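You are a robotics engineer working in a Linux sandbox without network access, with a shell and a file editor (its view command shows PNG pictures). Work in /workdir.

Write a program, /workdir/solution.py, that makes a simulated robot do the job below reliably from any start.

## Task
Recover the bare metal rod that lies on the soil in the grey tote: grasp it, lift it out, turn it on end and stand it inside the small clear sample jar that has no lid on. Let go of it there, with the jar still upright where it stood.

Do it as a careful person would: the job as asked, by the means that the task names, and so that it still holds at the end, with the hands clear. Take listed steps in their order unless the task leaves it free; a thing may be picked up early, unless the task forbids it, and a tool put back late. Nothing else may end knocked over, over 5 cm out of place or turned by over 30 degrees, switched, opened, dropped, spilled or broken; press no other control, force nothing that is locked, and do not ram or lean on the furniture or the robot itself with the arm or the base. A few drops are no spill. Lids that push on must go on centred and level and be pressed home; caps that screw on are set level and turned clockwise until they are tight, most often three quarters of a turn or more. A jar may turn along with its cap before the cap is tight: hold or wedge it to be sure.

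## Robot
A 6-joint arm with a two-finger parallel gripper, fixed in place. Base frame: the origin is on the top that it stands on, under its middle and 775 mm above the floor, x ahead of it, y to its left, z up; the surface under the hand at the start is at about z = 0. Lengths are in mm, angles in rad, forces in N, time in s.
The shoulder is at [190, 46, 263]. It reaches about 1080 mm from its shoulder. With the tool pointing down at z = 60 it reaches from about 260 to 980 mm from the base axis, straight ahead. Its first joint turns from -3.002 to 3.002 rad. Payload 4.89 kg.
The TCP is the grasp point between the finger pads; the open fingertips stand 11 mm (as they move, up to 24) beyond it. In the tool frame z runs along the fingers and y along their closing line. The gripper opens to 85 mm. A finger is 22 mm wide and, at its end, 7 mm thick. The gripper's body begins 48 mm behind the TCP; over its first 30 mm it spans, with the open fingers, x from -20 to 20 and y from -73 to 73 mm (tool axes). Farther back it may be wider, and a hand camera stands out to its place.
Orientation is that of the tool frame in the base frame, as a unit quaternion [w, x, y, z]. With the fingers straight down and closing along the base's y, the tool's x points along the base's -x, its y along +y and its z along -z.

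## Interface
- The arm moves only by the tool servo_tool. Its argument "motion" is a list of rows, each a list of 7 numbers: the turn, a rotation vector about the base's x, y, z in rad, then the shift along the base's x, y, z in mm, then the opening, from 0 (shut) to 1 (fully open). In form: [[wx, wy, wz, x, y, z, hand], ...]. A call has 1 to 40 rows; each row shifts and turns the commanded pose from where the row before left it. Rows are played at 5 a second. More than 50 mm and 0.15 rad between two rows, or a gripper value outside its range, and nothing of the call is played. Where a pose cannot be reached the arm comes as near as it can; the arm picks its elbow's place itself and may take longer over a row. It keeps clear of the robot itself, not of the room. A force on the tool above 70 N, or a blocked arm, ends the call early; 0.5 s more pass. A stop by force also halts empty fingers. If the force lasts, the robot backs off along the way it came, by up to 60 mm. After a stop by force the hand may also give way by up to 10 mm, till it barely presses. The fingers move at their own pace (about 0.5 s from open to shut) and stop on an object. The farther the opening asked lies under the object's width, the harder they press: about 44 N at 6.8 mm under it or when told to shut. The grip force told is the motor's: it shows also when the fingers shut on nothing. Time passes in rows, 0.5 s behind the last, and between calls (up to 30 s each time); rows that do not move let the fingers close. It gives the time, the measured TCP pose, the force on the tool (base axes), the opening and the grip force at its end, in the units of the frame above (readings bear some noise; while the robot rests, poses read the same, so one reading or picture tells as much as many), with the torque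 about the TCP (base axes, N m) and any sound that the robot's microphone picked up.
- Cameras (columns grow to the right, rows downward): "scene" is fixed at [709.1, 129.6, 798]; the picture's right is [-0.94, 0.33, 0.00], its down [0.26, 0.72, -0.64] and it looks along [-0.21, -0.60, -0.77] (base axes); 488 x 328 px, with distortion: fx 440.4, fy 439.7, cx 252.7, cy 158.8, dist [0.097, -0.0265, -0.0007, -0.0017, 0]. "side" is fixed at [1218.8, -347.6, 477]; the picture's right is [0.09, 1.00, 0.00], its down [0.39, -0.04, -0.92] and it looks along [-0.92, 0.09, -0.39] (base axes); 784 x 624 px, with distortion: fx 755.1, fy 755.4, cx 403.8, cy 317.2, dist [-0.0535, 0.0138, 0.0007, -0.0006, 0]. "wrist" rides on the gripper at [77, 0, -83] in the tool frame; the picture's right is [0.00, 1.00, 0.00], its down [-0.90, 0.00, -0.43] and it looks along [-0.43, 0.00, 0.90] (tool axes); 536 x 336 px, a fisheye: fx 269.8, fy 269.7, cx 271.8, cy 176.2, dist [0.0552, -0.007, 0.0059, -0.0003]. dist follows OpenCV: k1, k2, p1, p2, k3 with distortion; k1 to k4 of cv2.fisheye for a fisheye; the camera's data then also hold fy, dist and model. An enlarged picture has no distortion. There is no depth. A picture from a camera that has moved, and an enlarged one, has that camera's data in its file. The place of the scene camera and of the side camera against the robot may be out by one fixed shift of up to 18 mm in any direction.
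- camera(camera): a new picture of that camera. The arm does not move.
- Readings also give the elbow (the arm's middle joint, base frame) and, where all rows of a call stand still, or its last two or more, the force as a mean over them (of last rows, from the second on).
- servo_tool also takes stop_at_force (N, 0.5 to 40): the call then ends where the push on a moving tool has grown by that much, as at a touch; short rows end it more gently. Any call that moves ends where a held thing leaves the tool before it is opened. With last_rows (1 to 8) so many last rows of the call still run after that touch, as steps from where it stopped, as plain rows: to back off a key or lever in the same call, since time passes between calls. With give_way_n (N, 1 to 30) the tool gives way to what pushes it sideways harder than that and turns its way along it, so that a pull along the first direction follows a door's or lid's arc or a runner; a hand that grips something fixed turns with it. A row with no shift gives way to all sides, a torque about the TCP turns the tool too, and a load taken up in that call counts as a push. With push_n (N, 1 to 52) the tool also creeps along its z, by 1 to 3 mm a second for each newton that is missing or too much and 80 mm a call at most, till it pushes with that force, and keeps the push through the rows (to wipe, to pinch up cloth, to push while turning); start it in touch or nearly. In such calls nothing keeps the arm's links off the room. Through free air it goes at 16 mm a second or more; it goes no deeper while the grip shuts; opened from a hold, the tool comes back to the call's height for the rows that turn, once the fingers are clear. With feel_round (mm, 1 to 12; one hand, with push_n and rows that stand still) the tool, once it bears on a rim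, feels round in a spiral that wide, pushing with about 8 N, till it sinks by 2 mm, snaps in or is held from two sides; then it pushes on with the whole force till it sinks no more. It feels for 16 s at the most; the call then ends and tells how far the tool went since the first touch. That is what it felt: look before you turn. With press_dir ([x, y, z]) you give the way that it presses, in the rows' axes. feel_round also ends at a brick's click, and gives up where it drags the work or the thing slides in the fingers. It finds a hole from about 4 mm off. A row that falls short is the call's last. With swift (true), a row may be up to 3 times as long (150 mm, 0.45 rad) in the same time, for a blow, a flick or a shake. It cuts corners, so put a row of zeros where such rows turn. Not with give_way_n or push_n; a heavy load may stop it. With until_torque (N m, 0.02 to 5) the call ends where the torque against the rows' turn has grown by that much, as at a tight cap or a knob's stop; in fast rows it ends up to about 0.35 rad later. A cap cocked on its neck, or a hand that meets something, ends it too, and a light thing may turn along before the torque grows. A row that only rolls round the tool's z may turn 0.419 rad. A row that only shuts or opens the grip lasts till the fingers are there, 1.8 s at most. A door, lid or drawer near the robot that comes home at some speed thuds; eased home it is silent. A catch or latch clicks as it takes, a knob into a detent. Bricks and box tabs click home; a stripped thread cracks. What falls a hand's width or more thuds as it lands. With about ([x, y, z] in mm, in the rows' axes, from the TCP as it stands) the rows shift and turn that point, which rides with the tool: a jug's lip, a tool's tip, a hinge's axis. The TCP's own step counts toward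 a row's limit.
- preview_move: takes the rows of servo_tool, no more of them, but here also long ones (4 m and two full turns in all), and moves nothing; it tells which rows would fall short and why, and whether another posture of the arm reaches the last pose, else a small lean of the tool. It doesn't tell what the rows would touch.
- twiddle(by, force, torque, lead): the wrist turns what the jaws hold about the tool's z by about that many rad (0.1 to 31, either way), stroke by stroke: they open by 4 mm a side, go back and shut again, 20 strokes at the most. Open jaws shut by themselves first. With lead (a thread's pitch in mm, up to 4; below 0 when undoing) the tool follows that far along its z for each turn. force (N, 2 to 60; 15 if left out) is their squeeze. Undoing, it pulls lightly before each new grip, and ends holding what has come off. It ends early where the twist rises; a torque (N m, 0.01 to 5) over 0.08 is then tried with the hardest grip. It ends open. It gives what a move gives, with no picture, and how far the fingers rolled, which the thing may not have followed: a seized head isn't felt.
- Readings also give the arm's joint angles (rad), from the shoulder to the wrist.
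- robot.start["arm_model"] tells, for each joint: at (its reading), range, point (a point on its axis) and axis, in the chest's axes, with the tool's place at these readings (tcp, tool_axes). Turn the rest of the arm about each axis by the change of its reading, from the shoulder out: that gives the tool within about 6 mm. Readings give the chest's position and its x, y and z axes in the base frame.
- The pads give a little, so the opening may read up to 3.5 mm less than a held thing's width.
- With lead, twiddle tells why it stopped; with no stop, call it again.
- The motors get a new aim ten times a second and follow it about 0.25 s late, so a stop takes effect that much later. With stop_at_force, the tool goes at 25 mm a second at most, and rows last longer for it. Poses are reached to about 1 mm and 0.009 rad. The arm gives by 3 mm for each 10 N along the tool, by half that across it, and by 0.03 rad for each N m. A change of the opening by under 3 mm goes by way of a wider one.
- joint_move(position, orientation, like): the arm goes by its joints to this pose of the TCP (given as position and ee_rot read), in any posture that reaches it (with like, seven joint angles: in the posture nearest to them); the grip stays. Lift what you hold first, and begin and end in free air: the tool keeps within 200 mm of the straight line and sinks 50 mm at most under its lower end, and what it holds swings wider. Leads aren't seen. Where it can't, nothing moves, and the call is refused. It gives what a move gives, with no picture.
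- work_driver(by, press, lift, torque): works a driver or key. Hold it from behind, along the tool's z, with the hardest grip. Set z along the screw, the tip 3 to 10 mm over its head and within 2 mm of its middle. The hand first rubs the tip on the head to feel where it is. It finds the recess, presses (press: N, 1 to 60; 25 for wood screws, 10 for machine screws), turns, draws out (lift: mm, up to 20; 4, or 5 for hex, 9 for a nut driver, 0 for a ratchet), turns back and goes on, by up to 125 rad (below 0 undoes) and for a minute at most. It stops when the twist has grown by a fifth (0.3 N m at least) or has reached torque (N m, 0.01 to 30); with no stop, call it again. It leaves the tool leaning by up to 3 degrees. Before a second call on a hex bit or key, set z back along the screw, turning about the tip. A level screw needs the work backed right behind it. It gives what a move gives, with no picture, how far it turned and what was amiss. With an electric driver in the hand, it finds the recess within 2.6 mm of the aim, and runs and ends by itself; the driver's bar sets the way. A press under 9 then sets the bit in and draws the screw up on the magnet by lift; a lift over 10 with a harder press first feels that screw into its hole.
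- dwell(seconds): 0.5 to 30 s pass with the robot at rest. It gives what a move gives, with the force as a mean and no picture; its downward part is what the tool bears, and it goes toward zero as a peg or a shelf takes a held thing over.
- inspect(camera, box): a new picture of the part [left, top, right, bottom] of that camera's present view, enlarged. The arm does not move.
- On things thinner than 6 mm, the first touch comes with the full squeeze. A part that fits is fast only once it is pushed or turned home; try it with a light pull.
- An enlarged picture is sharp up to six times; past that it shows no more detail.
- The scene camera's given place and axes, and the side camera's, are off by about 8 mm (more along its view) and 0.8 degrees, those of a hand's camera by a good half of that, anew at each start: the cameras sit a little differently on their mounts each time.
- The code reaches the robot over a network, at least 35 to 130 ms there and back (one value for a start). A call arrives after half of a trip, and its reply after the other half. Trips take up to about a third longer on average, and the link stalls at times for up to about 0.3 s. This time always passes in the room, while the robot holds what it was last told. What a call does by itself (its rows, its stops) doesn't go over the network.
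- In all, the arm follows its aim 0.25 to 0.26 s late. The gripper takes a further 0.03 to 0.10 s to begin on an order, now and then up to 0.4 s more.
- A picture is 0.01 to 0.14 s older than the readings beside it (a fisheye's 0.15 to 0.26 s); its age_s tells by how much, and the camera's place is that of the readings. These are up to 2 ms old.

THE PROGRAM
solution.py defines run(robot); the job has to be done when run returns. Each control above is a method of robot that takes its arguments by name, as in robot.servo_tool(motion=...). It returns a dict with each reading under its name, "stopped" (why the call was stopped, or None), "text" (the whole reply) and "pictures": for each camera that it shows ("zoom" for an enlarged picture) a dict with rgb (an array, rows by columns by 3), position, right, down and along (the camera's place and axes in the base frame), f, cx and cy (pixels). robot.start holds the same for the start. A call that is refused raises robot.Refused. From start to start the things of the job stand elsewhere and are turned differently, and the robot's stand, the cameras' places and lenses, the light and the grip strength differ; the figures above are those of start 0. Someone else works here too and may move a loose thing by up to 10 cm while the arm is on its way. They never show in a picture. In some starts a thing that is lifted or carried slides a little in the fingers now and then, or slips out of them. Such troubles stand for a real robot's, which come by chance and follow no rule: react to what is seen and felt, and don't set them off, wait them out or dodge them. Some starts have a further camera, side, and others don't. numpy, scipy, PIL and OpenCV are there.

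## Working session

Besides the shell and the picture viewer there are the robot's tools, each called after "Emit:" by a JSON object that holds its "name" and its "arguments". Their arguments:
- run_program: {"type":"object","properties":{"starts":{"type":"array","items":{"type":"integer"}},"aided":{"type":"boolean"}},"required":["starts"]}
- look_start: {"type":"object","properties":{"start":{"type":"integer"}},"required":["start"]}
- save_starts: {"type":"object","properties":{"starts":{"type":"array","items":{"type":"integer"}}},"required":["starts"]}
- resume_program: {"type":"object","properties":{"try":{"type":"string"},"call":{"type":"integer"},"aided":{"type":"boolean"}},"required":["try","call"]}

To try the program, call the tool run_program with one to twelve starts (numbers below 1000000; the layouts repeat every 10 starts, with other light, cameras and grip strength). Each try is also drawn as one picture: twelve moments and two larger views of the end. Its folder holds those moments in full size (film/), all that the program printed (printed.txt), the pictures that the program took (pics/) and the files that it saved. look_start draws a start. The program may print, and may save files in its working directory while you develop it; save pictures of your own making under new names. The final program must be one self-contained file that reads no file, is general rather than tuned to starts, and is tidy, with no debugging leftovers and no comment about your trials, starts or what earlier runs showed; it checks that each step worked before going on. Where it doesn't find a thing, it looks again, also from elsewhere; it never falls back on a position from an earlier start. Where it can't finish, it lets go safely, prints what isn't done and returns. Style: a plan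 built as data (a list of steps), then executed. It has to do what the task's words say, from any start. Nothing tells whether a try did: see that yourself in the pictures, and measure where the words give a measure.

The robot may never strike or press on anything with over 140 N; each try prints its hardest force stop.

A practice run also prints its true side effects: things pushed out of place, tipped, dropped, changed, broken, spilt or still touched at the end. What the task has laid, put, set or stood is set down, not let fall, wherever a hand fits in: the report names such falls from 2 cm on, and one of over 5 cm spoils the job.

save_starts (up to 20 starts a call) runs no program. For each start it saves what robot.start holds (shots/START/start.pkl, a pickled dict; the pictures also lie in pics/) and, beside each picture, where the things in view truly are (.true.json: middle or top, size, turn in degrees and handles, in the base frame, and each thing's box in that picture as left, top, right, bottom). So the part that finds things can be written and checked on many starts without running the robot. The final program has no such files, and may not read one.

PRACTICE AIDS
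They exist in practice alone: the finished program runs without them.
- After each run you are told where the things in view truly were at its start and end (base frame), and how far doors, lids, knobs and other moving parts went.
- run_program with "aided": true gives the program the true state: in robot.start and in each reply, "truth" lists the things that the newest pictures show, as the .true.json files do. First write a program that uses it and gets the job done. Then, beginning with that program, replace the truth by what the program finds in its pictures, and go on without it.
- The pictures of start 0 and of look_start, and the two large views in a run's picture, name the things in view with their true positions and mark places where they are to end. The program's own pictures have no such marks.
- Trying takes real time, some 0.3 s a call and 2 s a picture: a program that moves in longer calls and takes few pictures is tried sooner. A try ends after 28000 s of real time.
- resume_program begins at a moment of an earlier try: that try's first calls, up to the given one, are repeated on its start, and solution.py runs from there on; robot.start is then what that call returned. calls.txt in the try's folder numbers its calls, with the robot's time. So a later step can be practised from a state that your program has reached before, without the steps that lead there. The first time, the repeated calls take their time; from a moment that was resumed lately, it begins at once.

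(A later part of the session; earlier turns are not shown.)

View /workdir/runs/019_start309/film.png

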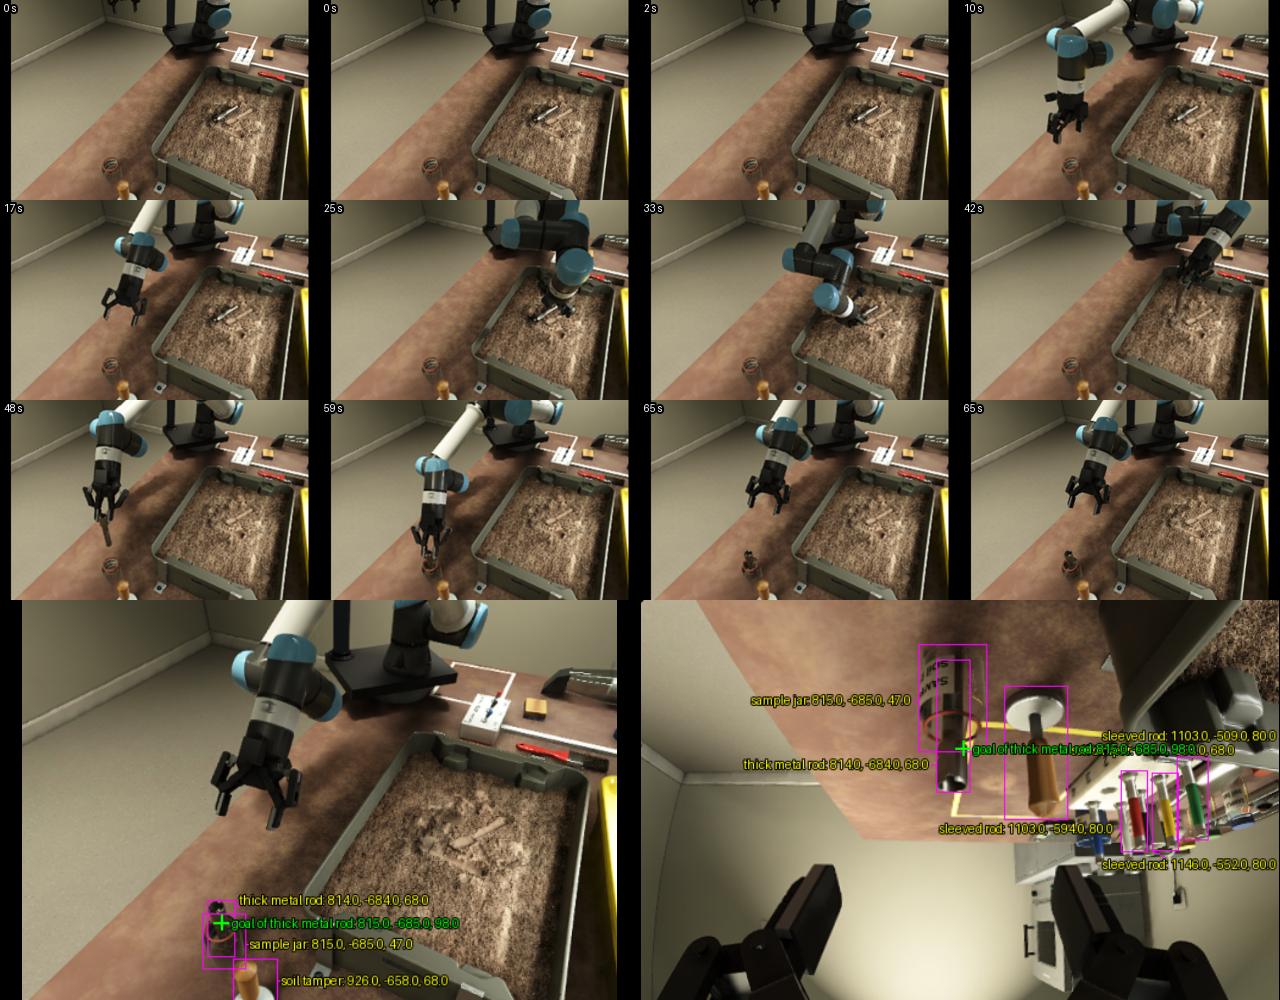

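Emit:
{"name": "run_program", "arguments": {"starts": [81342,81343,81344,81345,81346,81347,81348,81349,81350,81351,640127,640129], "aided": false}}

```text
start 81342: the program ran to its end; ended at 66 s after 57 calls; force stops 0; side effects: none; picture: runs/020_start81342/film.png
truly, at the start (base frame, mm): thick metal rod middle [690.0, -169.0, 82.0], turned 17.0 degrees; sample jar middle [592.0, -495.0, 47.0], turned 173.0 degrees; hand rake middle [529.0, 169.0, 21.0], turned 45.0 degrees; high spot switch middle [319.0, 148.0, 65.0], turned to 18.0 degrees (shut -18.0, open 18.0); dusting brush middle [477.0, 287.0, 8.0], turned 45.0 degrees; soil probe middle [325.0, 43.0, 10.0], turned 45.0 degrees; light bar switch middle [276.0, 191.0, 65.0], turned to 18.0 degrees (shut -18.0, open 18.0); low spot switch middle [232.0, 234.0, 65.0], turned to 18.0 degrees (shut -18.0, open 18.0)
truly, at the end (base frame, mm): thick metal rod middle [592.0, -497.0, 68.0], turned 6.0 degrees; sample jar middle [592.0, -495.0, 47.0], turned 173.0 degrees
truly, parts that move: high spot switch turns from -18 (shut) to 18 (open) degrees: 18 at the start, 18 to 18 on the way, 18 at the end; light bar switch turns from -18 (shut) to 18 (open) degrees: 18 at the start, 18 to 18 on the way, 18 at the end; low spot switch turns from -18 (shut) to 18 (open) degrees: 18 at the start, 18 to 18 on the way, 18 at the end
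Done: the rod stands in the jar.

start 81343: the program ran to its end; ended at 73 s after 57 calls; force stops 0; side effects: none; picture: runs/020_start81343/film.png
truly, at the start (base frame, mm): thick metal rod middle [654.0, -134.0, 82.0], turned 17.0 degrees; sample jar middle [659.0, -621.0, 47.0], turned 28.0 degrees; soil probe middle [290.0, 78.0, 10.0], turned 45.0 degrees; hand rake middle [493.0, 204.0, 21.0], turned 45.0 degrees; high spot switch middle [283.0, 183.0, 65.0], turned to 18.0 degrees (shut -18.0, open 18.0)
truly, at the end (base frame, mm): thick metal rod middle [658.0, -620.0, 68.0], turned 3.0 degrees; sample jar middle [659.0, -621.0, 47.0], turned 28.0 degrees; soil tamper middle [856.0, -587.0, 68.0], turned -45.0 degrees
truly, parts that move: high spot switch turns from -18 (shut) to 18 (open) degrees: 18 at the start, 18 to 18 on the way, 18 at the end
Done: the rod stands in the jar.

start 81344: the program ran to its end; ended at 66 s after 57 calls; force stops 0; side effects: none; picture: runs/020_start81344/film.png
truly, at the start (base frame, mm): thick metal rod middle [690.0, -169.0, 82.0], turned 17.0 degrees; sample jar middle [468.0, -600.0, 47.0], turned -72.0 degrees; soil probe middle [325.0, 43.0, 10.0], turned 45.0 degrees; high spot switch middle [319.0, 148.0, 65.0], turned to 18.0 degrees (shut -18.0, open 18.0)
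truly, at the end (base frame, mm): thick metal rod middle [465.0, -600.0, 68.0], turned -5.0 degrees; sample jar middle [468.0, -600.0, 47.0], turned -72.0 degrees
truly, parts that move: high spot switch turns from -18 (shut) to 18 (open) degrees: 18 at the start, 18 to 18 on the way, 18 at the end
Done: the rod stands in the jar.

start 81345: the program ran to its end; ended at 67 s after 57 calls; force stops 0; side effects: none; picture: runs/020_start81345/film.png
truly, at the start (base frame, mm): thick metal rod middle [690.0, -170.0, 82.0], turned 17.0 degrees; sample jar middle [578.0, -577.0, 47.0], turned 89.0 degrees
truly, at the end (base frame, mm): thick metal rod middle [578.0, -576.0, 68.0], turned 4.0 degrees; sample jar middle [578.0, -577.0, 47.0], turned 89.0 degrees
Done: the rod stands in the jar.

start 81346: the program ran to its end; ended at 67 s after 57 calls; force stops 0; side effects: none; picture: runs/020_start81346/film.png
truly, at the start (base frame, mm): thick metal rod middle [725.0, -205.0, 82.0], turned 17.0 degrees; sample jar middle [520.0, -434.0, 47.0], turned 120.0 degrees
truly, at the end (base frame, mm): thick metal rod middle [520.0, -432.0, 68.0], turned 9.0 degrees; sample jar middle [520.0, -434.0, 47.0], turned 120.0 degrees
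Done: the rod stands in the jar.

start 81347: the program ran to its end; ended at 70 s after 57 calls; force stops 0; side effects: none; picture: runs/020_start81347/film.png
truly, at the start (base frame, mm): thick metal rod middle [725.0, -205.0, 82.0], turned 17.0 degrees; sample jar middle [596.0, -640.0, 47.0], turned 41.0 degrees
truly, at the end (base frame, mm): thick metal rod middle [595.0, -640.0, 68.0], turned 2.0 degrees; sample jar middle [596.0, -640.0, 47.0], turned 41.0 degrees
Done: the rod stands in the jar.

start 81348: the program ran to its end; ended at 71 s after 61 calls; force stops 0; side effects: none; picture: runs/020_start81348/film.png
truly, at the start (base frame, mm): thick metal rod middle [690.0, -169.0, 82.0], turned 17.0 degrees; sample jar middle [559.0, -434.0, 47.0], turned -17.0 degrees
truly, at the end (base frame, mm): thick metal rod middle [559.0, -435.0, 68.0], turned 10.0 degrees; sample jar middle [559.0, -434.0, 47.0], turned -17.0 degrees
Done: the rod stands in the jar.

start 81349: the program ran to its end; ended at 63 s after 60 calls; force stops 0; side effects: none; picture: runs/020_start81349/film.png
truly, at the start (base frame, mm): thick metal rod middle [725.0, -205.0, 82.0], turned 17.0 degrees; sample jar middle [816.0, -685.0, 47.0], turned -64.0 degrees
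truly, at the end (base frame, mm): thick metal rod middle [815.0, -683.0, 68.0], turned 8.0 degrees; sample jar middle [816.0, -685.0, 47.0], turned -64.0 degrees; soil tamper middle [927.0, -657.0, 68.0], turned -45.0 degrees; sleeved rod middle [1103.0, -594.0, 80.0], turned 5.0 degrees; sleeved rod middle [1103.0, -509.0, 80.0], turned 155.0 degrees
Done: the rod stands in the jar.

start 81350: the program ran to its end; ended at 69 s after 57 calls; force stops 0; side effects: none; picture: runs/020_start81350/film.png
truly, at the start (base frame, mm): thick metal rod middle [725.0, -205.0, 82.0], turned 17.0 degrees; sample jar middle [574.0, -431.0, 47.0], turned -169.0 degrees; soil probe middle [361.0, 7.0, 10.0], turned 45.0 degrees; high spot switch middle [354.0, 112.0, 65.0], turned to 18.0 degrees (shut -18.0, open 18.0); light bar switch middle [311.0, 156.0, 65.0], turned to 18.0 degrees (shut -18.0, open 18.0); hand rake middle [564.0, 133.0, 21.0], turned 45.0 degrees
truly, at the end (base frame, mm): thick metal rod middle [574.0, -433.0, 68.0], turned 10.0 degrees; sample jar middle [574.0, -431.0, 47.0], turned -169.0 degrees
truly, parts that move: high spot switch turns from -18 (shut) to 18 (open) degrees: 18 at the start, 18 to 18 on the way, 18 at the end; light bar switch turns from -18 (shut) to 18 (open) degrees: 18 at the start, 18 to 18 on the way, 18 at the end
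Done: the rod stands in the jar.

start 81351: the program ran to its end; ended at 69 s after 57 calls; force stops 0; side effects: none; picture: runs/020_start81351/film.png
truly, at the start (base frame, mm): thick metal rod middle [690.0, -169.0, 82.0], turned 17.0 degrees; sample jar middle [485.0, -633.0, 47.0], turned 31.0 degrees
truly, at the end (base frame, mm): thick metal rod middle [485.0, -634.0, 68.0], turned -5.0 degrees; sample jar middle [485.0, -633.0, 47.0], turned 31.0 degrees
Done: the rod stands in the jar.

start 640127: the program ran to its end; ended at 71 s after 57 calls; force stops 0; side effects: none; picture: runs/020_start640127/film.png
truly, at the start (base frame, mm): thick metal rod middle [725.0, -205.0, 82.0], turned 17.0 degrees; sample jar middle [596.0, -640.0, 47.0], turned 41.0 degrees
truly, at the end (base frame, mm): thick metal rod middle [594.0, -640.0, 68.0], turned 0.0 degrees; sample jar middle [596.0, -640.0, 47.0], turned 41.0 degrees
Done: the rod stands in the jar.

start 640129: the program ran to its end; ended at 69 s after 60 calls; force stops 0; side effects: none; picture: runs/020_start640129/film.png
truly, at the start (base frame, mm): thick metal rod middle [725.0, -205.0, 82.0], turned 17.0 degrees; sample jar middle [816.0, -685.0, 47.0], turned -64.0 degrees; high spot switch middle [354.0, 112.0, 65.0], turned to 18.0 degrees (shut -18.0, open 18.0); soil probe middle [361.0, 7.0, 10.0], turned 45.0 degrees; hand rake middle [564.0, 133.0, 21.0], turned 45.0 degrees; light bar switch middle [311.0, 156.0, 65.0], turned to 18.0 degrees (shut -18.0, open 18.0); low spot switch middle [268.0, 199.0, 65.0], turned to 18.0 degrees (shut -18.0, open 18.0)
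truly, at the end (base frame, mm): thick metal rod middle [815.0, -685.0, 68.0], turned 8.0 degrees; sample jar middle [816.0, -685.0, 47.0], turned -64.0 degrees; soil tamper middle [927.0, -657.0, 68.0], turned -45.0 degrees; sleeved rod middle [1103.0, -594.0, 80.0], turned 5.0 degrees; sleeved rod middle [1103.0, -509.0, 80.0], turned 155.0 degrees
truly, parts that move: high spot switch turns from -18 (shut) to 18 (open) degrees: 18 at the start, 18 to 18 on the way, 18 at the end; light bar switch turns from -18 (shut) to 18 (open) degrees: 18 at the start, 18 to 18 on the way, 18 at the end; low spot switch turns from -18 (shut) to 18 (open) degrees: 18 at the start, 18 to 18 on the way, 18 at the end
Done: the rod stands in the jar.
```

```bash
cd /workdir; cmp solution.py dev/solution.final.v6 && echo "solution.py is the clean build that ran"; for d in runs/019_* runs/020_*; do cat $d/printed.txt; done | sort | uniq -c
```

```text
solution.py is the clean build that ran
     24 Done: the rod stands in the jar.
```

View /workdir/runs/020_start81344/film.png

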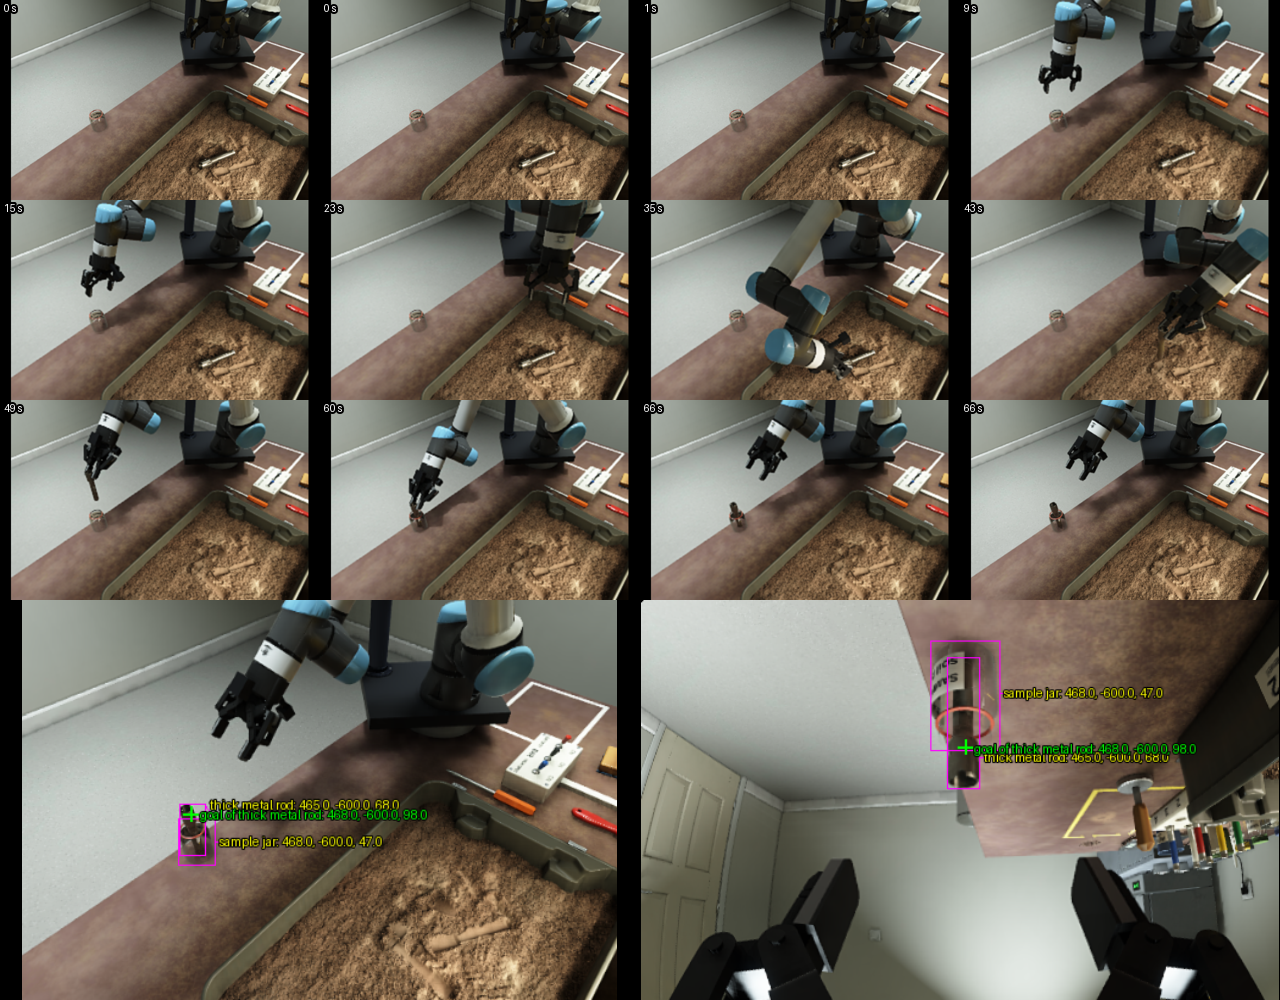

